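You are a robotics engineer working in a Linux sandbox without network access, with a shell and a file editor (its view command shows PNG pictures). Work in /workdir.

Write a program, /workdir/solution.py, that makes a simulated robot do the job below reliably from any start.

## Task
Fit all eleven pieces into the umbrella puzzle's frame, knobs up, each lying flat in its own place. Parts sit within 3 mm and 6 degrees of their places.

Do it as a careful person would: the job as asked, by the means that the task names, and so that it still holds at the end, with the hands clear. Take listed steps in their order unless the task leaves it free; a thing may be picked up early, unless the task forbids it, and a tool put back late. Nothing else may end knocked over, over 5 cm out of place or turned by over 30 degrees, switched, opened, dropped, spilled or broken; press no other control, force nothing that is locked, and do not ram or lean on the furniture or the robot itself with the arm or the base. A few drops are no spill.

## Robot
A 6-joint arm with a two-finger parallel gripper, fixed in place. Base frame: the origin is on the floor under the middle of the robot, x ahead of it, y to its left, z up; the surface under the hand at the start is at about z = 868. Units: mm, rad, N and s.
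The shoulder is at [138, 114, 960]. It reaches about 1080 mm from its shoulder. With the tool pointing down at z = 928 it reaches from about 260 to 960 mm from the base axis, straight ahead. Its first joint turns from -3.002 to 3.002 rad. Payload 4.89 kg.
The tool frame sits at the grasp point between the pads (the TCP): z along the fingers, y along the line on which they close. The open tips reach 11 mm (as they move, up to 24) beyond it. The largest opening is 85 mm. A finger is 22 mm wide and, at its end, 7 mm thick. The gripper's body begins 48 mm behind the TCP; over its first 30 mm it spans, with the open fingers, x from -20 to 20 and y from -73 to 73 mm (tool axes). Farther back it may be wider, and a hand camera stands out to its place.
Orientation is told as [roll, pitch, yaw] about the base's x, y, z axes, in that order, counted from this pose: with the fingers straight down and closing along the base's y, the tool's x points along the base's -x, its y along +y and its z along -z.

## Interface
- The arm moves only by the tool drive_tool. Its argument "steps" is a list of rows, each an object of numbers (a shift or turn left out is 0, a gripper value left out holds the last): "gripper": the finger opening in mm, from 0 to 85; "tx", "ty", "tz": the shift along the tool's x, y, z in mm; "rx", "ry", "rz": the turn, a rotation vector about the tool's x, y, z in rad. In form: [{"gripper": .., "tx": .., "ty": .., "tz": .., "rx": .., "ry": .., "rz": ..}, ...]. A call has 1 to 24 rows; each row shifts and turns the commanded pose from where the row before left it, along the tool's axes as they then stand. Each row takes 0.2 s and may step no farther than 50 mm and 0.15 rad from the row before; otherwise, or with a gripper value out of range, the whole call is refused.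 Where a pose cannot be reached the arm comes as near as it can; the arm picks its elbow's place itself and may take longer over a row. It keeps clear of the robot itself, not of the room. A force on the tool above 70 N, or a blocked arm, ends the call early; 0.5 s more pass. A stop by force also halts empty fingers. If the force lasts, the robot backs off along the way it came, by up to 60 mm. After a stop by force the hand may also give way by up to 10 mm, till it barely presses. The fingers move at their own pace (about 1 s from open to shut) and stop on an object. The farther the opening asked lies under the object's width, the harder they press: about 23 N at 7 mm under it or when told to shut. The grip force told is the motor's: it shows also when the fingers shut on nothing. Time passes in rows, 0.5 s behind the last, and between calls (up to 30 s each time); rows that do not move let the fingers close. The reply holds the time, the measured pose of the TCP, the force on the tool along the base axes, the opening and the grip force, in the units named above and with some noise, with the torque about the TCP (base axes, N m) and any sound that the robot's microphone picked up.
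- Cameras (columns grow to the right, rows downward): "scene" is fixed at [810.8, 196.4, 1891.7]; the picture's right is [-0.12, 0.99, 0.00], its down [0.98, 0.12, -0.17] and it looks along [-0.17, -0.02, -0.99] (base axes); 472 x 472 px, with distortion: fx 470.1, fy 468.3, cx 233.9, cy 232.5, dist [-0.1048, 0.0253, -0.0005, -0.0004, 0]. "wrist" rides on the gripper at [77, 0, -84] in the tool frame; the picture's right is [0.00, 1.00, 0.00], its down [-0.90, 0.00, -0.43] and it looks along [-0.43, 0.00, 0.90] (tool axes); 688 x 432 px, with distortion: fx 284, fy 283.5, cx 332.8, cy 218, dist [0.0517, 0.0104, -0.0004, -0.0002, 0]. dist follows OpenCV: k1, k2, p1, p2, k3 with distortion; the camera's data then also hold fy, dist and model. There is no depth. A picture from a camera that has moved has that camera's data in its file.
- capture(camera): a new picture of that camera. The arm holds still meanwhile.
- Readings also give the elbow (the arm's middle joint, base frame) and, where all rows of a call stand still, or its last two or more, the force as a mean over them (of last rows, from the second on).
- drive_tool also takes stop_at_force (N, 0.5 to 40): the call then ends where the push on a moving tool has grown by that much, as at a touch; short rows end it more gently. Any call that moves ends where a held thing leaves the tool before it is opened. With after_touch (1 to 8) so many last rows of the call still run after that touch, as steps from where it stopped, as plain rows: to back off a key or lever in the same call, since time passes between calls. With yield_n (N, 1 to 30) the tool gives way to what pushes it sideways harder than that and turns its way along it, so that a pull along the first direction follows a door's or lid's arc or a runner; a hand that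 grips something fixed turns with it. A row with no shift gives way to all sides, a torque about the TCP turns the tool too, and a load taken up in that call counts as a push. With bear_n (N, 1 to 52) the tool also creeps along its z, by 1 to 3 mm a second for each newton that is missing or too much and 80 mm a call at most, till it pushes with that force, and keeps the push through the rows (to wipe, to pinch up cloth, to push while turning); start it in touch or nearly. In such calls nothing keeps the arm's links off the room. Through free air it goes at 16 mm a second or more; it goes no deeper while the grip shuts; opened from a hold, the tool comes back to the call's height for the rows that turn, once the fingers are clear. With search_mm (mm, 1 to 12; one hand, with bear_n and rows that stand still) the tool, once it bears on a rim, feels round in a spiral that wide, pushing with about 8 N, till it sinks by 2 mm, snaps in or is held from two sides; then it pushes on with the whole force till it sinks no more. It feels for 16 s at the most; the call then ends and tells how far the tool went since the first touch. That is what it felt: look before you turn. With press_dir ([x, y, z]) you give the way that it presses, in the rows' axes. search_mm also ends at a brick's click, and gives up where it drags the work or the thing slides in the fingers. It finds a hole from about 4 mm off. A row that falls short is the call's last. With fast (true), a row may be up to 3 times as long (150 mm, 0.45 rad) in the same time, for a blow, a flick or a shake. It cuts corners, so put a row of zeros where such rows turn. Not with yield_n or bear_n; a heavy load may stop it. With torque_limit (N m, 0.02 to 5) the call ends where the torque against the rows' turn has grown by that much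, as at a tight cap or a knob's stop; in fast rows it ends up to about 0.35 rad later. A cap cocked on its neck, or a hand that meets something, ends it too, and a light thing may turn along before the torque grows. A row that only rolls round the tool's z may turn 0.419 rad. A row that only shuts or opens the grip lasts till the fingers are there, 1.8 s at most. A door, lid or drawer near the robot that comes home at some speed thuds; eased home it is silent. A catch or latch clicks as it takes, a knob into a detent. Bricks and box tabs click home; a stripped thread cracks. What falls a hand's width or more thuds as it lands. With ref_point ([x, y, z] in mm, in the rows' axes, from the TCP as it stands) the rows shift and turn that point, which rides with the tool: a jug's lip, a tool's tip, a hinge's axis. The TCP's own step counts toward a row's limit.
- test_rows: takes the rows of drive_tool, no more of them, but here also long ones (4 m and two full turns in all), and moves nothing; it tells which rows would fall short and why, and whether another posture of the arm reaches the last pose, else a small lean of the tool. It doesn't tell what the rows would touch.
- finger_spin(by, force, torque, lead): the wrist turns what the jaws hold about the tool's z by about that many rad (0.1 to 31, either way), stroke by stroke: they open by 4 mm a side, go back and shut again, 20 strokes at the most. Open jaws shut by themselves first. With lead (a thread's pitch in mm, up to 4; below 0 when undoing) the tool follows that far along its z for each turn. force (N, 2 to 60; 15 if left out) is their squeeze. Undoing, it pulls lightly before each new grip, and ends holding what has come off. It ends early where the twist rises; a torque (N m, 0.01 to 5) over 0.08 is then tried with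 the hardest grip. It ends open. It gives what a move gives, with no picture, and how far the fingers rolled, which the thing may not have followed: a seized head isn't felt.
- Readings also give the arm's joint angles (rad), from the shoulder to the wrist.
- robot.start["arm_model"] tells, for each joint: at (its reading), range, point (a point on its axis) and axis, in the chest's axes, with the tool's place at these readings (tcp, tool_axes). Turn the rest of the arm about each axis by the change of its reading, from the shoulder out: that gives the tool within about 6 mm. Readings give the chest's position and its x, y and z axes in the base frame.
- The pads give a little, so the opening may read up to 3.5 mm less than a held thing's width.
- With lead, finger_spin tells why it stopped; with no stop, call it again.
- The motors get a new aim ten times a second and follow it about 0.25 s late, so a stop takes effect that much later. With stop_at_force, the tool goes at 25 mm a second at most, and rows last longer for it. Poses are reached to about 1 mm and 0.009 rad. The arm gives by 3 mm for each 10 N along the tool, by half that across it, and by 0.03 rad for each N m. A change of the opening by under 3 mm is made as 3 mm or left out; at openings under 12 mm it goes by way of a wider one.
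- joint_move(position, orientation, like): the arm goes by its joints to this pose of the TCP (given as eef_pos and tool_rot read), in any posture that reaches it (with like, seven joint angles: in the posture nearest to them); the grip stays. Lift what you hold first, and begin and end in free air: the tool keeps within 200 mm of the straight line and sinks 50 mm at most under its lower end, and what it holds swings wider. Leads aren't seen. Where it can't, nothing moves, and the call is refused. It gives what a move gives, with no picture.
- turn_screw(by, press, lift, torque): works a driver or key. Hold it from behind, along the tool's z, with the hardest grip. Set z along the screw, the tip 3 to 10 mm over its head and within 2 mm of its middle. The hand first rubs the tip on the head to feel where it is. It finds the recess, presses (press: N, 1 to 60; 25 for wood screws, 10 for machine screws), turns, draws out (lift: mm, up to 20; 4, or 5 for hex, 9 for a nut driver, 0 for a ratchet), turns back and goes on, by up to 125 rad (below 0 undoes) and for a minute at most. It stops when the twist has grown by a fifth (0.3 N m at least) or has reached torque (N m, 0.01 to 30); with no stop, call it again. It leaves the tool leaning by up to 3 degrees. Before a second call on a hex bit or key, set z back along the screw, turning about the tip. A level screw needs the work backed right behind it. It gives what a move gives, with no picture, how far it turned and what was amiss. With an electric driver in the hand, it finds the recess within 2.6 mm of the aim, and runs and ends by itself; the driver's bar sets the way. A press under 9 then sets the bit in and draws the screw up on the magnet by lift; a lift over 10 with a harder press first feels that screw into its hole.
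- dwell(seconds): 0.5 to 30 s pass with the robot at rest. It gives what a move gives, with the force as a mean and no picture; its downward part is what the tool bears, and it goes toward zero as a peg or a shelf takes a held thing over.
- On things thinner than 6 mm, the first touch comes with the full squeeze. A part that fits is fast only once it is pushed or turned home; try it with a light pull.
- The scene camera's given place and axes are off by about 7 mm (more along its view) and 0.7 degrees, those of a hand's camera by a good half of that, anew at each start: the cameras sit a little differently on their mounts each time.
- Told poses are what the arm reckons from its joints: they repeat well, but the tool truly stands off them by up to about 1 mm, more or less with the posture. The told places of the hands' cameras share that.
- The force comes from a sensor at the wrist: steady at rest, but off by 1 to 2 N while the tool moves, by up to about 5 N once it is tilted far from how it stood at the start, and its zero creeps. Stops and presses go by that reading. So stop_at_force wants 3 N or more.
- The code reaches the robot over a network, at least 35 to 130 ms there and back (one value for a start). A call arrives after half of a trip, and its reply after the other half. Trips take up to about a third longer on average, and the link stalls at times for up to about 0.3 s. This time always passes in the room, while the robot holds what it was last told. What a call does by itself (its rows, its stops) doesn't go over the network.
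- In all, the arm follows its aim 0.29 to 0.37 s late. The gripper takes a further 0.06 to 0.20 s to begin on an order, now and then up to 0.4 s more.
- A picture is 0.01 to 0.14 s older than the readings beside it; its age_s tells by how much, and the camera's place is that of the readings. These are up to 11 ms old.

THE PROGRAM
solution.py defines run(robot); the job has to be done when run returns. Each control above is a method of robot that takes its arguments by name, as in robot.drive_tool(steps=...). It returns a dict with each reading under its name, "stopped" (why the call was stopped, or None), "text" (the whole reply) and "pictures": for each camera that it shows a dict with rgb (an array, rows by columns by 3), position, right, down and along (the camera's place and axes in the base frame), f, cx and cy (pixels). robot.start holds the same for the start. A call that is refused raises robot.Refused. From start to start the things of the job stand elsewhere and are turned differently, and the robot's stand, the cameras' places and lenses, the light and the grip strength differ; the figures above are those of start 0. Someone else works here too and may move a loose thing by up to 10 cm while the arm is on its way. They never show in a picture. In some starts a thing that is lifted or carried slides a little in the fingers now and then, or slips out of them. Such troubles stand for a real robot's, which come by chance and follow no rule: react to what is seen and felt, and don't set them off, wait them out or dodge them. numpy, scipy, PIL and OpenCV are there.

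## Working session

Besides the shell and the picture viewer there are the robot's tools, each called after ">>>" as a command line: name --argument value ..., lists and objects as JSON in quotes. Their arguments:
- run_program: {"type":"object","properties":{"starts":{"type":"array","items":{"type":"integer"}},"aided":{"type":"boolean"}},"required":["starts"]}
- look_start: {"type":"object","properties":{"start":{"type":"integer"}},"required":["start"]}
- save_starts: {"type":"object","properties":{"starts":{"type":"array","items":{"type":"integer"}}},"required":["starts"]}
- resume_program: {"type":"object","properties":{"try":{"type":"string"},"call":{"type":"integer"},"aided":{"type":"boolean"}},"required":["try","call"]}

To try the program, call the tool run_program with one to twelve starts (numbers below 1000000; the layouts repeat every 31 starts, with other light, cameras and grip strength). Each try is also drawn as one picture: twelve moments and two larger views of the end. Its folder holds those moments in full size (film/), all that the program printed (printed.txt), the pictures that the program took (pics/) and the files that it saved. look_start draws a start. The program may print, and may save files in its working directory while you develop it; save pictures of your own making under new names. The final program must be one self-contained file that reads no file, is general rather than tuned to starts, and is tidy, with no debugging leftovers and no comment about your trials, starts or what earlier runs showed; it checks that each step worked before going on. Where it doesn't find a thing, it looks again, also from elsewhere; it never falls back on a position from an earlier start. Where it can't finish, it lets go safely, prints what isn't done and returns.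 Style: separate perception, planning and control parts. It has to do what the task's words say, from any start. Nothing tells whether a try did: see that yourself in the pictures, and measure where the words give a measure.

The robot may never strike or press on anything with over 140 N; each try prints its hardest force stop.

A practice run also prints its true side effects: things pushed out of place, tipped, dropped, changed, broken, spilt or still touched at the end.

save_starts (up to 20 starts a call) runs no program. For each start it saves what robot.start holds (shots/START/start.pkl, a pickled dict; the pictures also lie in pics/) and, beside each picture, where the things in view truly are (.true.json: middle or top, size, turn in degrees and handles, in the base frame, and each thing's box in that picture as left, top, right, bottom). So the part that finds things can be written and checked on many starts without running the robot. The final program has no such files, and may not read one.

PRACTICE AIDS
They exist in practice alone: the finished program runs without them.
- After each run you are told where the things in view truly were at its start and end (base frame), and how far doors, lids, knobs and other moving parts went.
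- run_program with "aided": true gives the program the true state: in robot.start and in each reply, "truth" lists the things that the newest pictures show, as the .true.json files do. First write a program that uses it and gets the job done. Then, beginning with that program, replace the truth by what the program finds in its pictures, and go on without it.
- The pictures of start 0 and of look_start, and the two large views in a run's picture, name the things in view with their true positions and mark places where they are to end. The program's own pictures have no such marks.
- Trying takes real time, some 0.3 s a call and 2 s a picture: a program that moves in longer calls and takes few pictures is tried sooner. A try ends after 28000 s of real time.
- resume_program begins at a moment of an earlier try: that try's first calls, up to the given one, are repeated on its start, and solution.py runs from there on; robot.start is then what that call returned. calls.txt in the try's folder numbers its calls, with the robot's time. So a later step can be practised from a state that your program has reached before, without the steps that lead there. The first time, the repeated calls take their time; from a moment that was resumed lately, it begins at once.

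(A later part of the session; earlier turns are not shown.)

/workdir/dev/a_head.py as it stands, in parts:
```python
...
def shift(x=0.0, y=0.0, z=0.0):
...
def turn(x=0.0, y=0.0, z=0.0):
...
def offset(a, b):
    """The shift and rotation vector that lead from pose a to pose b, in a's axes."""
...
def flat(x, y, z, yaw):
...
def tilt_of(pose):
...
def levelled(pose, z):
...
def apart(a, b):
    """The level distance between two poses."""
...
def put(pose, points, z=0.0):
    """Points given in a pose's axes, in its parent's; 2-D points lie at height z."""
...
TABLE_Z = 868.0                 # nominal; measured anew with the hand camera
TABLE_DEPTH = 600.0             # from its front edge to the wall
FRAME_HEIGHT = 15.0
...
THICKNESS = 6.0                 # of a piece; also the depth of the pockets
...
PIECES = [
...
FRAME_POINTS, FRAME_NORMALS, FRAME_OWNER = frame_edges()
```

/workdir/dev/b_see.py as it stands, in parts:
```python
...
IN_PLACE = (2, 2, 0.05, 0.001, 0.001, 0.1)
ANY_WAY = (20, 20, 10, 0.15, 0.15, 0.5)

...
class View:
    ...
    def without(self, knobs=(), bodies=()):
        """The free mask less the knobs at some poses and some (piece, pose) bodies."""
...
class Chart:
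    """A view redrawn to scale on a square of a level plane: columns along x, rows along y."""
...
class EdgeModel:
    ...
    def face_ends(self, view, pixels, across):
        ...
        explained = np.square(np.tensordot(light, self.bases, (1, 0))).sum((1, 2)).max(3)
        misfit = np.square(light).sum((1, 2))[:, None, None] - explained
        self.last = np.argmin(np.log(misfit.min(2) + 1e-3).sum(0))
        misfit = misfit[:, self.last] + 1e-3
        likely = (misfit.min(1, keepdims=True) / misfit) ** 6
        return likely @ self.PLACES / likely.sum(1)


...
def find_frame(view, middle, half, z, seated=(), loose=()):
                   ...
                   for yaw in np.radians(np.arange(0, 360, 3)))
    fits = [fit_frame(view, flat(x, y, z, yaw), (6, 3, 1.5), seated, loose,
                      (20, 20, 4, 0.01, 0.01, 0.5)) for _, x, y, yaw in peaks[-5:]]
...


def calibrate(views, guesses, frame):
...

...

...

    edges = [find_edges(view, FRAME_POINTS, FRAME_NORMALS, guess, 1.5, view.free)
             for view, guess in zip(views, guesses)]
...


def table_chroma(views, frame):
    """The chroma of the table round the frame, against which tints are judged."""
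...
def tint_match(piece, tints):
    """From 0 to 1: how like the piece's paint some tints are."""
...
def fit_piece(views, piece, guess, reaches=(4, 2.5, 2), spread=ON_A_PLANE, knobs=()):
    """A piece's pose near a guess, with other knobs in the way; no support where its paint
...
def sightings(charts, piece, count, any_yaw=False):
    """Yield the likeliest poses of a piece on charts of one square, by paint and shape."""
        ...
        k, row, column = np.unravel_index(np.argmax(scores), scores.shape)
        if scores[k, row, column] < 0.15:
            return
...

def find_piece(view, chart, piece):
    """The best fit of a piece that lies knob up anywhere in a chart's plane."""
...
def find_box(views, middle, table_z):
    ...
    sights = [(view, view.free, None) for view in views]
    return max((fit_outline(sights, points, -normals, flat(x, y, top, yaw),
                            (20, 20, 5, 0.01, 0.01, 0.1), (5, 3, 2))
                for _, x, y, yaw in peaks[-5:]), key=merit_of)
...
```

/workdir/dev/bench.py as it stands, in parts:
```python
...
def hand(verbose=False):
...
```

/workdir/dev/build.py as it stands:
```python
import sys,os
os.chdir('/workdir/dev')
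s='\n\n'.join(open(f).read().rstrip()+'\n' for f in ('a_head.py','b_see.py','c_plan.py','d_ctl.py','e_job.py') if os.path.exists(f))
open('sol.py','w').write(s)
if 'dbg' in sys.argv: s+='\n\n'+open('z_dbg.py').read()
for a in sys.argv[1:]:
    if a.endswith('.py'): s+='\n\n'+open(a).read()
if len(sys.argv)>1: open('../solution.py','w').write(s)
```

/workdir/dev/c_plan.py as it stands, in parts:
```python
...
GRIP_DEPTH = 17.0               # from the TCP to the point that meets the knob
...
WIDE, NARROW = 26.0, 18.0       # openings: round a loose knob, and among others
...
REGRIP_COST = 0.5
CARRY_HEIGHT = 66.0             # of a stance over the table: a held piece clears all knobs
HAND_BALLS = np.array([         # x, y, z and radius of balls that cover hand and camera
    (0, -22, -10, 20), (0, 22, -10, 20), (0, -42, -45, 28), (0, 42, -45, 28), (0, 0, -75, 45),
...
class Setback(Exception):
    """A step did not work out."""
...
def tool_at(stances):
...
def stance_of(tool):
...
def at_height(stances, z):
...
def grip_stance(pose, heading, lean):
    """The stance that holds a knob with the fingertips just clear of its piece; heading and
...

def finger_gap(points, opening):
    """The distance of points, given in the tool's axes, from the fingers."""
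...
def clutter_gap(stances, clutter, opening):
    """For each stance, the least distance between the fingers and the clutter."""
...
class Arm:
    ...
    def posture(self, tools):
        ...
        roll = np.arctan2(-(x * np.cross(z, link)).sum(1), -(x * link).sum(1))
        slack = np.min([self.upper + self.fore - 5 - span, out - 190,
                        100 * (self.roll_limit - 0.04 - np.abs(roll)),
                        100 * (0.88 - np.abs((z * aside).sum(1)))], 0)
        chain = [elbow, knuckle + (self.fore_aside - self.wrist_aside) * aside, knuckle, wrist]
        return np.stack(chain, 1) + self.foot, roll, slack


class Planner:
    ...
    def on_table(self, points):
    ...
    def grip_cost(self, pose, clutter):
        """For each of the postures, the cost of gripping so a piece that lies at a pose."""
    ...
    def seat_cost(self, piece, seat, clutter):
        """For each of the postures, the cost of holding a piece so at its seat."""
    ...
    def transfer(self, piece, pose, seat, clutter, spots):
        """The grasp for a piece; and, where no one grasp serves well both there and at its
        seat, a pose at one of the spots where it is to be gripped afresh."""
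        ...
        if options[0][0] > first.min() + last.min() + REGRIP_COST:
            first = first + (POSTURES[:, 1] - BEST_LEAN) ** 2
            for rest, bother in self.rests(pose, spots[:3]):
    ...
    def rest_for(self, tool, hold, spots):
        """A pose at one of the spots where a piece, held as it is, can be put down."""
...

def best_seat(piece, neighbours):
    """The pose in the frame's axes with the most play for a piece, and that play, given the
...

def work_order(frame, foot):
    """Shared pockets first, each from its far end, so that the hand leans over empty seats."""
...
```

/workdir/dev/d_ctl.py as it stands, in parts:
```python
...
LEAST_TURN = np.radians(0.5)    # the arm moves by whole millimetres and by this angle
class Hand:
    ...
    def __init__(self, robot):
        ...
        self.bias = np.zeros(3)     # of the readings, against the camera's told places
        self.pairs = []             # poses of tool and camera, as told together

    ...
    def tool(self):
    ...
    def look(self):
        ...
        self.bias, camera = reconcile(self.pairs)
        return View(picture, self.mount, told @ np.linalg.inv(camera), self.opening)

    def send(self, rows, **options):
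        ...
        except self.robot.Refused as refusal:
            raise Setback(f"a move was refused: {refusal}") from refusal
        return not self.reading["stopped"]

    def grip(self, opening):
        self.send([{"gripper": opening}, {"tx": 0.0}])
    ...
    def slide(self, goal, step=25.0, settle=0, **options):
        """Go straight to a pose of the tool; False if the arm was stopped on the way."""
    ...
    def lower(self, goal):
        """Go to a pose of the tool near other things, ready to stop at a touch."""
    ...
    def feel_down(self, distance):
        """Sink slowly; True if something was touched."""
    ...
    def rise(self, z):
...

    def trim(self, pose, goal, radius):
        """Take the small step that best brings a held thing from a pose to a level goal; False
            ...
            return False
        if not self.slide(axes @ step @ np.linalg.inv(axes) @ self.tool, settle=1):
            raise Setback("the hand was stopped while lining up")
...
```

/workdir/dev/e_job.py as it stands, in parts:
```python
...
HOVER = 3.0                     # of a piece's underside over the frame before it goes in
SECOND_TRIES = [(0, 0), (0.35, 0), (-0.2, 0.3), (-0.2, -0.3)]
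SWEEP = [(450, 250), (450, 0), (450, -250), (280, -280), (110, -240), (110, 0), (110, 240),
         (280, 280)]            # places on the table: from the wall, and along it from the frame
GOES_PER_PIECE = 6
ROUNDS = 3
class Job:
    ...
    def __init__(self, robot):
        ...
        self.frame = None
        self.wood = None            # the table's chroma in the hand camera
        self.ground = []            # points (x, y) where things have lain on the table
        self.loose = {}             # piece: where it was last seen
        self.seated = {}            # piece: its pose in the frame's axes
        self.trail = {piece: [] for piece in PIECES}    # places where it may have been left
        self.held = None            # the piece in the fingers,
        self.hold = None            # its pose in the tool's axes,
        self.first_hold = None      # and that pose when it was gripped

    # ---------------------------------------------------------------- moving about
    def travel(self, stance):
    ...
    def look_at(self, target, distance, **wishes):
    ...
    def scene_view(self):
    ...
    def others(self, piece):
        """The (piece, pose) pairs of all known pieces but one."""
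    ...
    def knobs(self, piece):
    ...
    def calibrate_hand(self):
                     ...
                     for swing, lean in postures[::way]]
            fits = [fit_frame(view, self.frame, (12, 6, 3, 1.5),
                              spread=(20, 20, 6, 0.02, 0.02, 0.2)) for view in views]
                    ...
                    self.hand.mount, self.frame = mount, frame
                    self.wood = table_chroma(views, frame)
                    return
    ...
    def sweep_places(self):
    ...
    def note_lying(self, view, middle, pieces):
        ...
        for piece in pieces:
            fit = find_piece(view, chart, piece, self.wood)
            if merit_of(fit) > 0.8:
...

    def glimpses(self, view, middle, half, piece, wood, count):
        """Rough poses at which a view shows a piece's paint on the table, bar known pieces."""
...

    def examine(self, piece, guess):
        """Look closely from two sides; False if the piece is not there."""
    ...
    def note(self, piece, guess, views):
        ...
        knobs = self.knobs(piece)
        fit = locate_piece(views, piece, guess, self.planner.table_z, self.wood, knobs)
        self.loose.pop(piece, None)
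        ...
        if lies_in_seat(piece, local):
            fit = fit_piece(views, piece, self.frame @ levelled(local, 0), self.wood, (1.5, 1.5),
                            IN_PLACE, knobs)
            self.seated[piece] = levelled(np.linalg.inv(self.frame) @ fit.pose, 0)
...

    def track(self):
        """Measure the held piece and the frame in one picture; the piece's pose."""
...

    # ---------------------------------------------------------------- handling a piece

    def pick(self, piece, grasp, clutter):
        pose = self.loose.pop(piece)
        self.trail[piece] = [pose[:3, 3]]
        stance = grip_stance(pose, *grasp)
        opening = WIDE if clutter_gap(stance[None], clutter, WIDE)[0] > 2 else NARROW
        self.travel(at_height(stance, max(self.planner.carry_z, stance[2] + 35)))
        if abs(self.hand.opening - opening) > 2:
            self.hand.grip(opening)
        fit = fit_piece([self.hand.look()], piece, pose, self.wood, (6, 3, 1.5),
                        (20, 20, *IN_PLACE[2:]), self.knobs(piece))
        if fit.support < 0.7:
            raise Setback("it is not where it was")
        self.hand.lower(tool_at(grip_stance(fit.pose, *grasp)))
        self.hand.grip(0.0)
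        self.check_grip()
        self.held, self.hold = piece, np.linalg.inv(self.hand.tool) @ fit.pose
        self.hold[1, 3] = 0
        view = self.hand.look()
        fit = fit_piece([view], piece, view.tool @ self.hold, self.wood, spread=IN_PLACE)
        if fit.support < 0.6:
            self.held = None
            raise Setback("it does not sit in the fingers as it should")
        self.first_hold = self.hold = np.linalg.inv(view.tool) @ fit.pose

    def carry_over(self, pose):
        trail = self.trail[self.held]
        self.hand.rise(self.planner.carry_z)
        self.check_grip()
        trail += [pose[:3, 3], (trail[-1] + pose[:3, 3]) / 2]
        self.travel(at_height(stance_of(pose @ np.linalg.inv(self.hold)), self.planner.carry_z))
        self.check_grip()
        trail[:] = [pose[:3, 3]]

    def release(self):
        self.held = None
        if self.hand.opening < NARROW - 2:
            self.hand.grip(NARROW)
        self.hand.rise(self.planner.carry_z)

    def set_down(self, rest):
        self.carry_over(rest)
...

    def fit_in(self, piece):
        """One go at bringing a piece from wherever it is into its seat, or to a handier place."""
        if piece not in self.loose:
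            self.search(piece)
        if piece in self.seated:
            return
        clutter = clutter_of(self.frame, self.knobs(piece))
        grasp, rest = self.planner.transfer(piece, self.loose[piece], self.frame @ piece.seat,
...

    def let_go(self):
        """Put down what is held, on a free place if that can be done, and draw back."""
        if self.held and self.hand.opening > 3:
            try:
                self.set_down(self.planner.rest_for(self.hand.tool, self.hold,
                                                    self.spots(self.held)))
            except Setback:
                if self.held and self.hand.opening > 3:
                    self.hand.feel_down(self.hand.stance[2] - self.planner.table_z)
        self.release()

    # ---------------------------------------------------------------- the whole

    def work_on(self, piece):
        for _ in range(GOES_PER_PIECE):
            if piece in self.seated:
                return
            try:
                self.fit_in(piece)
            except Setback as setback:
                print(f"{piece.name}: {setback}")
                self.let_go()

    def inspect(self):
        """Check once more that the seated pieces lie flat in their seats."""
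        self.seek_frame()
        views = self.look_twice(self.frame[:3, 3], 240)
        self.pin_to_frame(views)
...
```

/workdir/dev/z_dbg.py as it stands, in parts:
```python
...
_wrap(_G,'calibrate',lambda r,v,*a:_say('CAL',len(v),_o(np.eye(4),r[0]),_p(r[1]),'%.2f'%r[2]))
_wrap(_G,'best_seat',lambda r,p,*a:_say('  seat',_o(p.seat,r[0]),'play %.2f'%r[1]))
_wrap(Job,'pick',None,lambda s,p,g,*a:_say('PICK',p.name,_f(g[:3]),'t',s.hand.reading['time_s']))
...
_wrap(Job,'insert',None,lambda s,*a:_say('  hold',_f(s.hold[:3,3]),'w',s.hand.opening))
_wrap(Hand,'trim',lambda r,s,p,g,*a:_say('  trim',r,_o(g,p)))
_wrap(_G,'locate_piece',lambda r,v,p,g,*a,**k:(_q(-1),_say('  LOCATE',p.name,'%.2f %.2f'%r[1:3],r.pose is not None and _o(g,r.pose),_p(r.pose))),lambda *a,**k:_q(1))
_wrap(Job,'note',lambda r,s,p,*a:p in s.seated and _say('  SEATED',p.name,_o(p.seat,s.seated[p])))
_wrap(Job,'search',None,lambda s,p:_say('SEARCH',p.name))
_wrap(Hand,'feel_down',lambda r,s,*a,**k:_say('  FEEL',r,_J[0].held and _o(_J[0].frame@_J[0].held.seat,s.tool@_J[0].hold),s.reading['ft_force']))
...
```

```bash
cd /workdir/dev; python3 - <<'E'
def sub(f,pairs):
    s=open(f).read()
    for a,b in pairs:
        if isinstance(a,tuple):
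            i=s.index(a[0]); j=s.index(a[1],i) if a[1] else len(s); s=s[:i]+b+s[j:]
        else:
            assert a in s,(f,a); s=s.replace(a,b)
    open(f,'w').write(s)
open('ed.py','w').write('''def sub(f,pairs):
    s=open(f).read()
    for a,b in pairs:
        if isinstance(a,tuple):
            i=s.index(a[0]); j=s.index(a[1],i) if a[1] else len(s); s=s[:i]+b+s[j:]
        else:
            assert a in s,(f,a); s=s.replace(a,b)
    open(f,'w').write(s)
''')
sub('a_head.py',[("TABLE_DEPTH = 600.0 ","TABLE_DEPTH = 580.0 ")])
sub('b_see.py',[("""        self.last = np.argmin(np.log(misfit.min(2) + 1e-3).sum(0))
        misfit = misfit[:, self.last] + 1e-3
""","""        misfit = misfit[:, np.argmin(np.log(misfit.min(2)).sum(0))]      # at the likeliest blur
"""),("[:, None, None] - explained","[:, None, None] - explained + 1e-3"),
("ANY_WAY = ","ANY_HEIGHT = (4, 4, 1.5, 0.001, 0.001, 0.1)\nANY_WAY = "),
("if scores[k, row, column] < 0.15:","if scores[k, row, column] < 0.2:"),
("-normals, flat(x, y, top, yaw),\n                            (20, 20, 5, 0.01, 0.01, 0.1), (5, 3, 2))","-normals, flat(x, y, top, yaw),\n                            (20, 20, 5, 0.01, 0.01, 0.1), (5, 3, 3))"),
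])
sub('c_plan.py',[
("HAND_BALLS = ","MAST = (-60.0, -150.0)          # the camera mast on the robot's stand\nHAND_BALLS = "),
("""        slack = np.min([self.upper + self.fore - 5 - span, out - 190,
                        100 * (self.roll_limit - 0.04 - np.abs(roll)),
                        100 * (0.88 - np.abs((z * aside).sum(1)))], 0)
        chain = [elbow, knuckle + (self.fore_aside - self.wrist_aside) * aside, knuckle, wrist]
        return np.stack(chain, 1) + self.foot, roll, slack
""","""        chain = self.foot + np.stack(
            [elbow, knuckle + (self.fore_aside - self.wrist_aside) * aside, knuckle, wrist], 1)
        forearm = np.linspace(chain[:, 0, :2], chain[:, 1, :2], 9)
        slack = np.min([self.upper + self.fore - 5 - span, out - 190,
                        np.linalg.norm(forearm - MAST, axis=2).min(0) - 80,
                        100 * (self.roll_limit - 0.04 - np.abs(roll)),
                        100 * (0.88 - np.abs((z * aside).sum(1)))], 0)
        return chain, roll, slack
"""),
(('        """The grasp for a piece; and,','            first = first +'),'''        """The grasp for a piece; and, if it lies aslant or no one grasp serves well both there
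        and at its seat, a pose at one of the spots where it is to be gripped afresh."""
        first, last = self.grip_cost(pose, clutter), self.seat_cost(piece, seat, clutter)
        aslant = tilt_of(pose) > 0.05
        options = [((first + last).min() + 10 * aslant, np.argmin(first + last), None)]
        if options[0][0] > first.min() + last.min() + REGRIP_COST:
'''),
(('def best_seat','def work_order'),'''class Berth:
    """The room for a piece in its pocket, given the poses of the pieces that lie there already.
    Poses are in the frame's axes; middle is the one with the most play."""

    def __init__(self, piece, neighbours):
        sides, normals = [], []
        for index, other in enumerate(PIECES):
            if other.pocket == piece.pocket:
                sides.append(FRAME_POINTS[FRAME_OWNER == index])
                normals.append(FRAME_NORMALS[FRAME_OWNER == index])
                if other is not piece:
                    pose = neighbours.get(other, other.seat)
                    spare = 0 if other in neighbours else 0.15
                    sides.append(put(pose, other.points + spare * other.normals)[:, :2])
                    normals.append(other.normals @ pose[:2, :2].T)
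        sides, normals = np.vstack(sides), np.vstack(normals)
        nearest = cKDTree(sides).query(piece.points + piece.seat[:2, 3])[1]
        facing = (normals[nearest] * piece.normals).sum(1) < -0.98
        self.sides = sides[nearest[facing]]
        self.points, self.normals = piece.points[facing], piece.normals[facing]

        def pose_at(v):
            return piece.seat @ flat(v[0], v[1], 0, v[2] / piece.radius)

        self.middle = pose_at(optimize.minimize(
            lambda v: np.logaddexp.reduce(-self.gaps(pose_at(v)) / 0.08), np.zeros(3)).x)
        self.play = self.clearance(self.middle)

    def gaps(self, pose, z=0.0):
        return ((self.sides - put(pose, self.points, z)[:, :2]) * self.normals).sum(1)

    def clearance(self, pose):
        """The least gap to the sides for a piece that sinks straight down from a pose."""
        return min(self.gaps(pose, z).min() for z in (0, -THICKNESS)) - 4 * tilt_of(pose)


'''),
])
sub('d_ctl.py',[
("        self.pairs = [] ","        self.wood = None            # the table's chroma in the camera\n        self.pairs = [] "),
("np.linalg.inv(camera), self.opening)","np.linalg.inv(camera), self.opening, self.wood)"),
("""from refusal
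""","""from refusal
        if "left the tool" in (self.reading["stopped"] or ""):
            raise Setback("it has slipped out of the fingers")
"""),
(('    def trim(','        if not self.slide(axes'),'''    def trim(self, pose, goal, merit):
        """Bring a held thing from a pose nearer to a goal, by the small step that most raises
        its merit; False if none does. Slight tilts make up the fractions of a millimetre."""
        axes = flat(*self.tool[:3, 3], self.stance[3])
        here, there = np.linalg.inv(axes) @ pose, np.linalg.inv(axes) @ goal
        needed = Rotation.from_matrix(there[:3, :3] @ here[:3, :3].T).as_rotvec()
        steps = []
        for more in itertools.product((-1, 0, 1), repeat=3):
            turned = turn(*LEAST_TURN * (np.round(needed / LEAST_TURN) + more))
            steps.append(shift(*np.round((there - turned @ here)[:3, 3])) @ turned)
        step = max(steps, key=lambda option: merit(axes @ option @ here))
        if merit(axes @ step @ here) < merit(pose) + 0.06:
            return False
'''),
])
sub('e_job.py',[
("SECOND_TRIES = [(0, 0), (0.35, 0), (-0.2, 0.3), (-0.2, -0.3)]","AIMS = [(0, 0), (0, 0), (0.35, 0), (-0.2, 0.3), (-0.2, -0.3)]     # off the seat, try by try"),
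("GOES_PER_PIECE = 6","GOES_PER_PIECE = 8"),
("        self.wood = None            # the table's chroma in the hand camera\n",""),
("        self.trail = {piece: [] for piece in PIECES}    # places where it may have been left\n","        self.left_at = {}           # piece: the place where the hand last had to do with it\n"),
("        self.first_hold = None      # and that pose when it was gripped\n","        self.first_hold = None      # and how the camera saw that when it was gripped\n"),
("self.wood = table_chroma(views, frame)","self.hand.wood = table_chroma(views, frame)"),
("(12, 6, 3, 1.5)","(12, 6, 2.5, 2)"),
("find_piece(view, chart, piece, self.wood)","find_piece(view, chart, piece)"),
(('    def glimpses','    def examine'),'''    def glimpses(self, view, middle, half, piece, count):
        """Rough poses at which a view shows a piece's paint on the table, bar known pieces."""
        alike = [(other, pose) for other, pose in self.others(piece)
                 if tint_match(piece, other.tints).any()]
        chart = Chart(view, middle, half, self.planner.table_z + 2 * THICKNESS, 2.5,
                      view.without(bodies=alike))
        chart.valid &= self.planner.on_table(put(np.eye(4), chart.xy, chart.z))
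        chart.valid &= cKDTree(self.ground).query(chart.xy)[0] < 250
        return sightings([chart], piece, count, any_yaw=True)

    def search_places(self, piece):
        if piece in self.left_at:
            yield self.left_at[piece]
        scene = self.scene_view()
        scene.wood = table_chroma([scene], self.frame)
        for pose in self.glimpses(scene, self.frame[:2, 3], 550, piece, 3):
            yield pose[:3, 3]
        yield self.frame[:3, 3]
        yield from self.sweep_places()

    def search(self, piece):
        """Look for a piece that is not where it was; False if it is nowhere to be seen."""
        if self.hand.opening < WIDE - 2:
            self.hand.grip(WIDE)
        examined = []
        for target in self.search_places(piece):
            with contextlib.suppress(Setback):
                for guess in self.glimpses(self.look_at(target, 290), target, 200, piece, 2):
                    if sum(apart(guess, earlier) < 40 for earlier in examined) < 2:
                        examined.append(guess)
                        if self.examine(piece, guess):
                            return True
        return False

'''),
("self.planner.table_z, self.wood, knobs)","self.planner.table_z, knobs)"),
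("""levelled(local, 0), self.wood, (1.5, 1.5),
                            IN_PLACE, knobs)""","levelled(local, 0), (2, 2), IN_PLACE, knobs)"),
(('    def track(','    # ---------------------------------------------------------------- handling'),'''    def measure_hold(self, view):
        """Measure how the piece lies in the fingers, and check that it has not slid in them."""
        guess = view.tool @ self.hold
        free = fit_piece([view], self.held, guess, (6, 4, 2.5, 2), ANY_HEIGHT)
        seen = np.linalg.inv(view.tool) @ free.pose
        self.first_hold = seen if self.first_hold is None else self.first_hold
        slid = offset(self.first_hold, seen)[:3]
        fit = fit_piece([view], self.held, guess @ turn(z=offset(guess, free.pose)[5]),
                        spread=IN_PLACE)
        if fit.support < 0.6 or np.linalg.norm(slid / (1.0, 1.0, 1.8)) > 1:
            raise Setback("it has shifted in the fingers")
        self.hold = np.linalg.inv(view.tool) @ fit.pose

    def track(self):
        """Measure the held piece and the frame in one picture; the piece's pose."""
        self.check_grip()
        view = self.hand.look()
        self.measure_hold(view)
        self.frame = self.frame_in(view)
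        return view.tool @ self.hold

'''),
(('    def pick(','    def fit_in'),'''    def pick(self, piece, grasp, clutter):
        pose = self.loose.pop(piece)
        self.left_at[piece] = pose[:3, 3]
        stance = grip_stance(pose, *grasp)
        opening = WIDE if clutter_gap(stance[None], clutter, WIDE)[0] > 2 else NARROW
        self.travel(at_height(stance, max(self.planner.carry_z, stance[2] + 35)))
        if abs(self.hand.opening - opening) > 2:
            self.hand.grip(opening)
        fit = fit_piece([self.hand.look()], piece, pose, (6, 3, 2.5, 2), (20, 20, *IN_PLACE[2:]),
                        self.knobs(piece))
        if fit.support < 0.7:
            raise Setback("it is not where it was")
        self.hand.lower(tool_at(grip_stance(fit.pose, *grasp)))
        self.hand.grip(0.0)
        self.check_grip()
        self.held, self.first_hold = piece, None
        self.hold = squeezed(np.linalg.inv(self.hand.tool) @ fit.pose)
        self.measure_hold(self.hand.look())

    def carry_over(self, pose):
        self.travel(at_height(stance_of(pose @ np.linalg.inv(self.hold)), self.planner.carry_z))
        self.check_grip()

    def release(self):
        if self.held:
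            self.left_at[self.held] = at_height(self.hand.stance[:3], self.planner.table_z)
        self.held = None
        if self.hand.opening < NARROW - 2:
            self.hand.grip(NARROW)
        self.hand.rise(self.planner.carry_z)

    def set_down(self, rest):
        self.carry_over(rest)
        if self.hand.slide(shift(z=10) @ rest @ np.linalg.inv(self.hold), 3.5, stop_at_force=4.0):
            self.hand.feel_down(13)
        self.loose[self.held] = levelled(self.hand.tool @ self.hold, rest[2, 3])
        self.release()

    def line_up(self, berth, aim):
        """Bring the hovering piece to where it clears the sides of its berth."""
        def clearance(pose):
            return berth.clearance(np.linalg.inv(self.frame @ aim) @ pose)

        for trims in range(10):
            pose = self.track()
            if (clearance(pose) > (0.5 - 0.05 * trims) * berth.play
                    or not self.hand.trim(pose, self.frame @ aim @ berth.middle, clearance)):
                return

    def insert(self):
        """Line the held piece up over its seat and lower it until it lies on the pocket's floor."""
        berth, lift = Berth(self.held, self.seated), THICKNESS + HOVER
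        self.carry_over(self.frame @ berth.middle)
        self.track()
        self.hand.lower(shift(z=lift) @ self.frame @ berth.middle @ np.linalg.inv(self.hold))
        for aim in AIMS:
            self.line_up(berth, shift(*aim, lift))
            self.hand.feel_down(lift + 3)
            height = (np.linalg.inv(self.frame) @ self.hand.tool @ self.hold)[2, 3]
            if height < THICKNESS / 2:
                return
            if abs(height - THICKNESS) > 1.5:
                break
            self.hand.rise(self.hand.stance[2] + HOVER + 0.5)
        raise Setback("it does not go in")

'''),
('''        """One go at bringing a piece from wherever it is into its seat, or to a handier place."""
        if piece not in self.loose:
            self.search(piece)
        if piece in self.seated:
            return
''','''        """One go at bringing a loose piece into its seat, or to a handier place."""
'''),
(('    def let_go','    def inspect'),'''    def let_go(self):
        """Put down what is held, on a free place if that can be done, and draw back."""
        with contextlib.suppress(Setback):
            if self.held and self.hand.opening > 3:
                spots = self.spots(self.held)
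                self.set_down(self.planner.rest_for(self.hand.tool, self.hold, spots))
        with contextlib.suppress(Setback):
            if self.held and self.hand.opening > 3:
                self.hand.feel_down(self.hand.stance[2] - self.planner.table_z)
        with contextlib.suppress(Setback):
            self.release()

    # ---------------------------------------------------------------- the whole

    def work_on(self, piece):
        for _ in range(GOES_PER_PIECE):
            if not (piece in self.seated or piece in self.loose or self.search(piece)):
                print(f"{piece.name}: it is not to be seen")
            if piece not in self.loose:
                return
            try:
                self.fit_in(piece)
            except Setback as setback:
                print(f"{piece.name}: {setback}")
                self.let_go()

'''),
])
sub('c_plan.py',[("def finger_gap(",'''def squeezed(hold):
    """A piece's pose in the tool's axes once the pads have drawn its knob in between them."""
    hold = turn(*np.cross(hold[:3, 2], hold[:3, 2] * (1, 0, 1))) @ shift(z=-GRIP_DEPTH) @ hold
    return shift(0, -hold[1, 3], GRIP_DEPTH) @ hold


def finger_gap(''')])
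sub('b_see.py',[("guess, 1.5, view.free)","guess, 2, view.free)"),("(6, 3, 1.5), seated","(6, 3, 2), seated")])
sub('z_dbg.py',[("_wrap(_G,'best_seat',lambda r,p,*a:_say('  seat',_o(p.seat,r[0]),'play %.2f'%r[1]))","_wrap(Berth,'__init__',lambda r,s,p,*a:_say('  seat',_o(p.seat,s.middle),'play %.2f'%s.play))"),
("lambda r,s,p,g,*a:_say('  trim',r,_o(g,p))","lambda r,s,p,g,m:_say('  trim',r,_o(g,p),'%.2f'%m(p))"),
("_wrap(Job,'search'","_wrap(Job,'track',lambda r,s:_say('  track',_o(s.frame@s.held.seat,r)))\n_wrap(Job,'search'")])
E
python3 build.py dbg; ls u*.py; head -30 u13.py u10.py | cut -c1-200
```

```text
u1.py
u10.py
u11.py
u12.py
u13.py
u2.py
u3.py
u4.py
u5.py
u6.py
u7.py
u8.py
u9.py
==> u13.py <==
from u3 import *
import sol
ims=[]
for i,mid in ((7,(745,-400)),(4,(745,560))):
  for mm in (np.eye(4),m):
    v=R.view(i,mm); f=find_box([v],mid,868); print(i,f.pose[:3,3],np.degrees(yaw_of(f.pose)),f[1:])
  ims.append(draw(v,[(put(f.pose,trace(rectangle(*BOX_RIM),8)[0]),(0,255,0))],3,(150,0,600,300)))
mosaic(ims[:1],1)
v=R.view(7,m)
for a in range(179,188,2):
    o_=[]
    for b in range(135,144,2):
        sol.BOX_RIM=(a,b); o_.append(find_box([v],(745,-400),868).support)
    print(a,np.array(o_))

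==> u10.py <==
from rp import *
import sys
R=Run(int(sys.argv[1]))
class RR: start=R.start
def sim(mode,pr=False):
  h=Hand(RR); cmd=h.tool; E=[]
  for i,(n,k,r,st) in enumerate(R.log):
    if n=='capture': continue
    if n!='drive_tool': break
    h.reading=r; c0=cmd; m0=h.tool
    for row in k['steps']:
        v=np.array([row.get(a,0) for a in ('tx','ty','tz','rx','ry','rz')]); cmd=cmd@nudge(np.r_[v[:3].round(1),v[3:]])
    if r['stopped']:
        d=unit((cmd-c0)[:3,3]); cmd=shift(*(d*(d@(h.tool-c0)[:3,3])))@c0
        if mode&1: cmd[:3,:3]=h.tool[:3,:3]
        if mode&2: cmd[:3,3]=h.tool[:3,3]
    H=turn(z=stance_of(h.tool)[3])[:3,:3]; e=offset(h.tool,cmd); Q=H.T@h.tool[:3,:3]
    E.append(np.r_[Q@e[:3],Q@e[3:]*57.3*2])
    if pr: print(i+1,E[-1],len(k.get('steps',[])),bool(r['stopped']))
  return np.array(E)
for mode in range(4):
    E=sim(mode); print(mode,np.sqrt((E**2).mean(0)),np.abs(E).max(0))
if len(sys.argv)>2: sim(int(sys.argv[2]),True)
```

```bash
cd /workdir/dev && wc -l *.py && cat a_head.py
```

```text
   201 a_head.py
   433 b_see.py
    32 base0.py
    36 bench.py
    23 bench_make.py
     8 build.py
   361 c_plan.py
   115 d_ctl.py
   405 e_job.py
     8 ed.py
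    13 gen.py
    34 m1.py
    56 m2.py
    13 m3.py
    57 m4.py
    10 m5.py
    45 m6.py
    63 m7.py
    12 m8.py
    61 mlib.py
  1458 old11.py
    42 rp.py
    18 shots.py
  1523 sol.py
    20 t1.py
    23 t2.py
     8 u1.py
    23 u10.py
    55 u11.py
    11 u12.py
    14 u13.py
    26 u2.py
    14 u3.py
     9 u4.py
     6 u5.py
    23 u6.py
     9 u7.py
    18 u8.py
     3 u9.py
    22 v1.py
     2 v2.py
    27 v3.py
    22 v4.py
    48 v5.py
    32 v6.py
    20 v7.py
     8 v8.py
    44 x1.py
    18 x2.py
    13 x3.py
    61 z_dbg.py
  5606 total
"""Fit the eleven knobbed pieces of the umbrella puzzle into its frame.

Parts of this file: geometry, the puzzle's drawing, perception, planning, control, the job.
Poses are 4 x 4 matrices in the base frame; lengths are in mm and angles in rad. The pose of
a piece is that of its top face at the foot of its knob, the frame's that of its top's middle.
"""
import contextlib
import itertools
from collections import namedtuple

import cv2
import numpy as np
from scipy import ndimage, optimize, special
from scipy.spatial import Delaunay, cKDTree
from scipy.spatial.transform import Rotation


# ================================================================== geometry

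def shift(x=0.0, y=0.0, z=0.0):
    pose = np.eye(4)
    pose[:3, 3] = x, y, z
    return pose


def turn(x=0.0, y=0.0, z=0.0):
    pose = np.eye(4)
    pose[:3, :3] = cv2.Rodrigues(np.array([x, y, z], float))[0]
    return pose


def nudge(six):
    """A shift and a rotation vector as one pose."""
    return shift(*six[:3]) @ turn(*six[3:])


def offset(a, b):
    """The shift and rotation vector that lead from pose a to pose b, in a's axes."""
    d = np.linalg.inv(a) @ b
    return np.r_[d[:3, 3], Rotation.from_matrix(d[:3, :3]).as_rotvec()]


def flat(x, y, z, yaw):
    return shift(x, y, z) @ turn(z=yaw)


def yaw_of(pose):
    return float(np.arctan2(pose[1, 0] - pose[0, 1], pose[0, 0] + pose[1, 1]))


def tilt_of(pose):
    return float(np.arccos(np.clip(pose[2, 2], -1, 1)))


def levelled(pose, z):
    return flat(pose[0, 3], pose[1, 3], z, yaw_of(pose))


def apart(a, b):
    """The level distance between two poses."""
    return float(np.linalg.norm(a[:2, 3] - b[:2, 3]))


def put(pose, points, z=0.0):
    """Points given in a pose's axes, in its parent's; 2-D points lie at height z."""
    points = np.asarray(points, float)
    if points.shape[-1] == 2:
        return points @ pose[:3, :2].T + (pose[:3, 3] + z * pose[:3, 2])
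    return points @ pose[:3, :3].T + pose[:3, 3]


def unit(vectors):
    return vectors / (np.linalg.norm(vectors, axis=-1, keepdims=True) + 1e-12)


def rectangle(half_x, half_y):
    return np.array([(-1, -1), (1, -1), (1, 1), (-1, 1)], float) * (half_x, half_y)


def circle(radius, count=16):
    angles = np.linspace(0, 2 * np.pi, count, endpoint=False)
    return radius * np.stack([np.cos(angles), np.sin(angles)], 1)


def trace(polygon, step):
    """Points along an anticlockwise polygon, and the outward normals there."""
    points, normals = [], []
    for a, b in zip(polygon, np.roll(polygon, -1, 0)):
        count = int(round(np.linalg.norm(b - a) / step))
        along = unit(b - a)
        points += [a + (b - a) * (i + 0.5) / count for i in range(count)]
        normals += [(along[1], -along[0])] * count
    return np.array(points), np.array(normals)


# ================================================================== the puzzle's drawing

TABLE_Z = 868.0                 # nominal; measured anew with the hand camera
TABLE_DEPTH = 580.0             # from its front edge to the wall
FRAME_HEIGHT = 15.0
FRAME_HALF = (120.0, 95.0)
THICKNESS = 6.0                 # of a piece; also the depth of the pockets
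PLAY = 0.65                     # between a piece and its pocket's wall
KNOB_RADIUS = 6.0
KNOB_HEIGHT = 19.0
BOX_HEIGHT = 240.0              # the cardboard box that stands beside the work
BOX_RIM = (183.0, 139.0)        # its half sizes at the rim
BOX_FLAPS = (204.0, 159.0)      # and over the hanging flaps


class Piece:
    """A piece: its pocket, its knob's seat in the frame, its outline round the knob, and its
    palest and deepest tints (log red/green and log blue/green, less those of the table)."""

    def __init__(self, name, pocket, seat, tints, outline):
        self.name, self.pocket = name, pocket
        self.seat = shift(*seat)
        self.tints = np.array(tints)
        self.outline = np.array(outline)
        self.points, self.normals = trace(self.outline, 1.2)
        self.radius = float(np.linalg.norm(self.outline, axis=1).max())
        inner = self.points - 2.5 * self.normals
        roomy = cKDTree(self.points).query(inner)[0] > 2.2
        self.face = inner[roomy & (np.linalg.norm(inner, axis=1) > KNOB_RADIUS + 1)]


CLOUDY = ((-0.19, 0.37), (-0.27, 0.47))
BLUE = ((-0.45, 0.72), (-0.8, 0.89))
PIECES = [
    Piece("red panel", "canopy", (-83.07, 42.37), ((0.42, 0.38), (0.8, 0.27)), [
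        (34.11, 37.49), (22.06, 33.89), (15.44, 30.89), (3.32, 23.18), (-7.52, 12.99),
        (-11.94, 7.33), (-18.79, -5.02), (-23.08, -18.49), (-24.55, -31.34), (-21.64, -29.53),
        (-16.37, -27.31), (-10.46, -26.54), (-4.34, -27.36), (0.89, -29.51), (3.70, -31.82),
        (10.13, 4.33), (22.58, 25.92), (35.51, 32.33)]),
    Piece("orange panel", "canopy", (-58.82, 39.99), ((0.2, 0.03), (0.32, -0.42)), [
        (11.57, 33.98), (-1.06, 27.66), (-13.46, 6.17), (-19.45, -28.51), (-18.86, -28.93),
        (-10.67, -24.91), (-4.59, -24.15), (1.33, -24.94), (10.41, -29.40), (12.58, 6.65),
        (16.88, 28.08), (14.54, 29.65)]),
    Piece("yellow panel", "canopy", (-32.07, 37.97), ((-0.06, -0.3), (-0.03, -0.9)), [
        (-13.48, 8.04), (-15.49, -27.27), (-14.62, -27.88), (-11.35, -25.23), (-5.85, -22.96),
        (0.03, -22.15), (5.93, -22.94), (11.53, -25.27), (14.61, -27.85), (15.57, -27.24),
        (13.44, 8.15), (9.30, 29.43), (6.51, 27.90), (-0.03, 26.59), (-6.61, 27.91),
        (-9.26, 29.52)]),
    Piece("green panel", "canopy", (-5.22, 39.99), ((-0.5, -0.04), (-0.67, -0.36)), [
        (-14.59, 29.70), (-16.87, 28.10), (-12.54, 6.38), (-10.39, -29.37), (-1.41, -24.97),
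        (4.62, -24.12), (10.69, -24.93), (18.91, -29.10), (19.50, -28.63), (13.41, 6.20),
        (1.17, 27.62), (-11.54, 33.96)]),
    Piece("purple panel", "canopy", (19.03, 42.37), ((0.04, 0.78), (0.21, 1.03)), [
        (-35.52, 32.37), (-22.56, 25.94), (-10.16, 4.25), (-3.68, -31.71), (-0.80, -29.47),
        (4.53, -27.28), (10.48, -26.50), (16.35, -27.29), (21.65, -29.49), (24.69, -32.02),
        (24.10, -25.21), (21.25, -11.63), (15.65, 1.33), (7.48, 13.06), (-3.31, 23.21),
        (-15.48, 30.90), (-22.11, 33.92), (-34.11, 37.49)]),
    Piece("handle", "handle", (-32.00, -42.30), ((0.21, 0.55), (0.38, 0.63)), [
        (-0.11, 47.33), (-3.61, 46.40), (-6.10, 43.87), (-7.09, 40.35), (-7.13, -14.98),
        (-8.77, -21.01), (-12.79, -24.95), (-18.06, -26.37), (-23.36, -24.95), (-27.09, -21.18),
        (-30.05, -11.69), (-34.02, -8.89), (-37.92, -8.94), (-40.99, -10.72), (-42.78, -13.87),
        (-42.86, -17.39), (-40.56, -26.12), (-38.70, -29.57), (-32.08, -36.18), (-28.70, -38.13),
        (-20.39, -40.38), (-19.27, -40.53), (-16.12, -40.50), (-7.41, -38.17), (-4.23, -36.42),
        (2.53, -29.74), (4.38, -26.53), (7.07, -15.56), (7.02, 40.14), (6.10, 43.67),
        (3.48, 46.40)]),
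    Piece("white cloud", "cloud", (37.89, -56.46), CLOUDY, [
        (9.08, 30.08), (0.85, 28.42), (-6.15, 23.74), (-8.87, 20.49), (-10.89, 16.71),
        (-12.33, 11.01), (-17.24, 10.76), (-20.28, 9.80), (-25.68, 6.19), (-27.80, 3.61),
        (-30.21, -2.37), (-30.21, -8.71), (-29.30, -11.83), (-25.71, -17.22), (-23.18, -19.33),
        (-17.18, -21.84), (22.90, -22.17), (27.63, -5.68), (17.66, 6.36), (21.64, 26.17),
        (13.33, 29.63)]),
    Piece("grey cloud", "cloud", (79.74, -57.70), CLOUDY, [
        (-23.29, 7.76), (-13.38, -4.32), (-18.06, -20.85), (12.10, -20.93), (17.46, -19.80),
        (19.64, -18.63), (23.54, -14.71), (24.79, -12.29), (25.74, -7.12), (24.75, -2.04),
        (23.58, 0.17), (19.75, 3.97), (17.40, 5.25), (12.88, 6.23), (11.39, 12.71), (9.72, 15.95),
        (4.55, 21.11), (1.27, 22.86), (-5.91, 24.30), (-9.52, 23.88), (-15.00, 21.84),
        (-19.63, 26.76)]),
    Piece("large raindrop", "large", (87.43, 45.71), BLUE, [
        (4.41, 28.11), (-14.75, 4.20), (-17.54, -1.75), (-17.80, -8.27), (-15.63, -14.32),
        (-11.29, -19.06), (-5.46, -21.85), (1.09, -22.17), (7.08, -19.97), (11.90, -15.62),
        (14.64, -9.76), (14.99, -3.27), (8.58, 31.31), (7.12, 31.77)]),
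    Piece("medium raindrop", "medium", (73.85, -5.85), BLUE, [
        (-5.65, -10.18), (-1.68, -13.37), (2.93, -14.78), (7.72, -14.26), (12.05, -11.91),
        (14.91, -8.51), (15.66, -6.72), (16.62, -3.27), (16.10, 1.53), (13.82, 5.78),
        (10.19, 8.77), (5.89, 10.30), (4.00, 10.56), (-21.27, 12.03), (-21.94, 10.81)]),
    Piece("small raindrop", "small", (-86.38, -30.55), BLUE, [
        (-8.16, 4.35), (-10.76, 0.70), (-11.67, -3.11), (-11.02, -7.00), (-9.05, -10.25),
        (-5.91, -12.56), (-2.09, -13.57), (1.75, -13.00), (5.11, -11.02), (7.39, -7.90),
        (8.43, -4.51), (8.65, 0.08), (8.84, 17.38), (7.62, 17.97)]),
]


def frame_edges():
    """The edges of the frame's top: points, normals off the wood, and the piece at each."""
    points, normals = trace(rectangle(*FRAME_HALF), 2.4)
    straight = (np.abs(points) < np.array(FRAME_HALF) - 9).any(1)
    parts = [(points[straight], normals[straight], np.full(straight.sum(), -1))]
    for index, piece in enumerate(PIECES):
        rim = piece.points + piece.seat[:2, 3] + PLAY * piece.normals
        others = np.vstack([p.points + p.seat[:2, 3] for p in PIECES if p is not piece])
        wall = np.flatnonzero(cKDTree(others).query(rim)[0] > 2)[::2]
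        parts.append((rim[wall], -piece.normals[wall], np.full(len(wall), index)))
    return [np.concatenate(column) for column in zip(*parts)]


FRAME_POINTS, FRAME_NORMALS, FRAME_OWNER = frame_edges()
```

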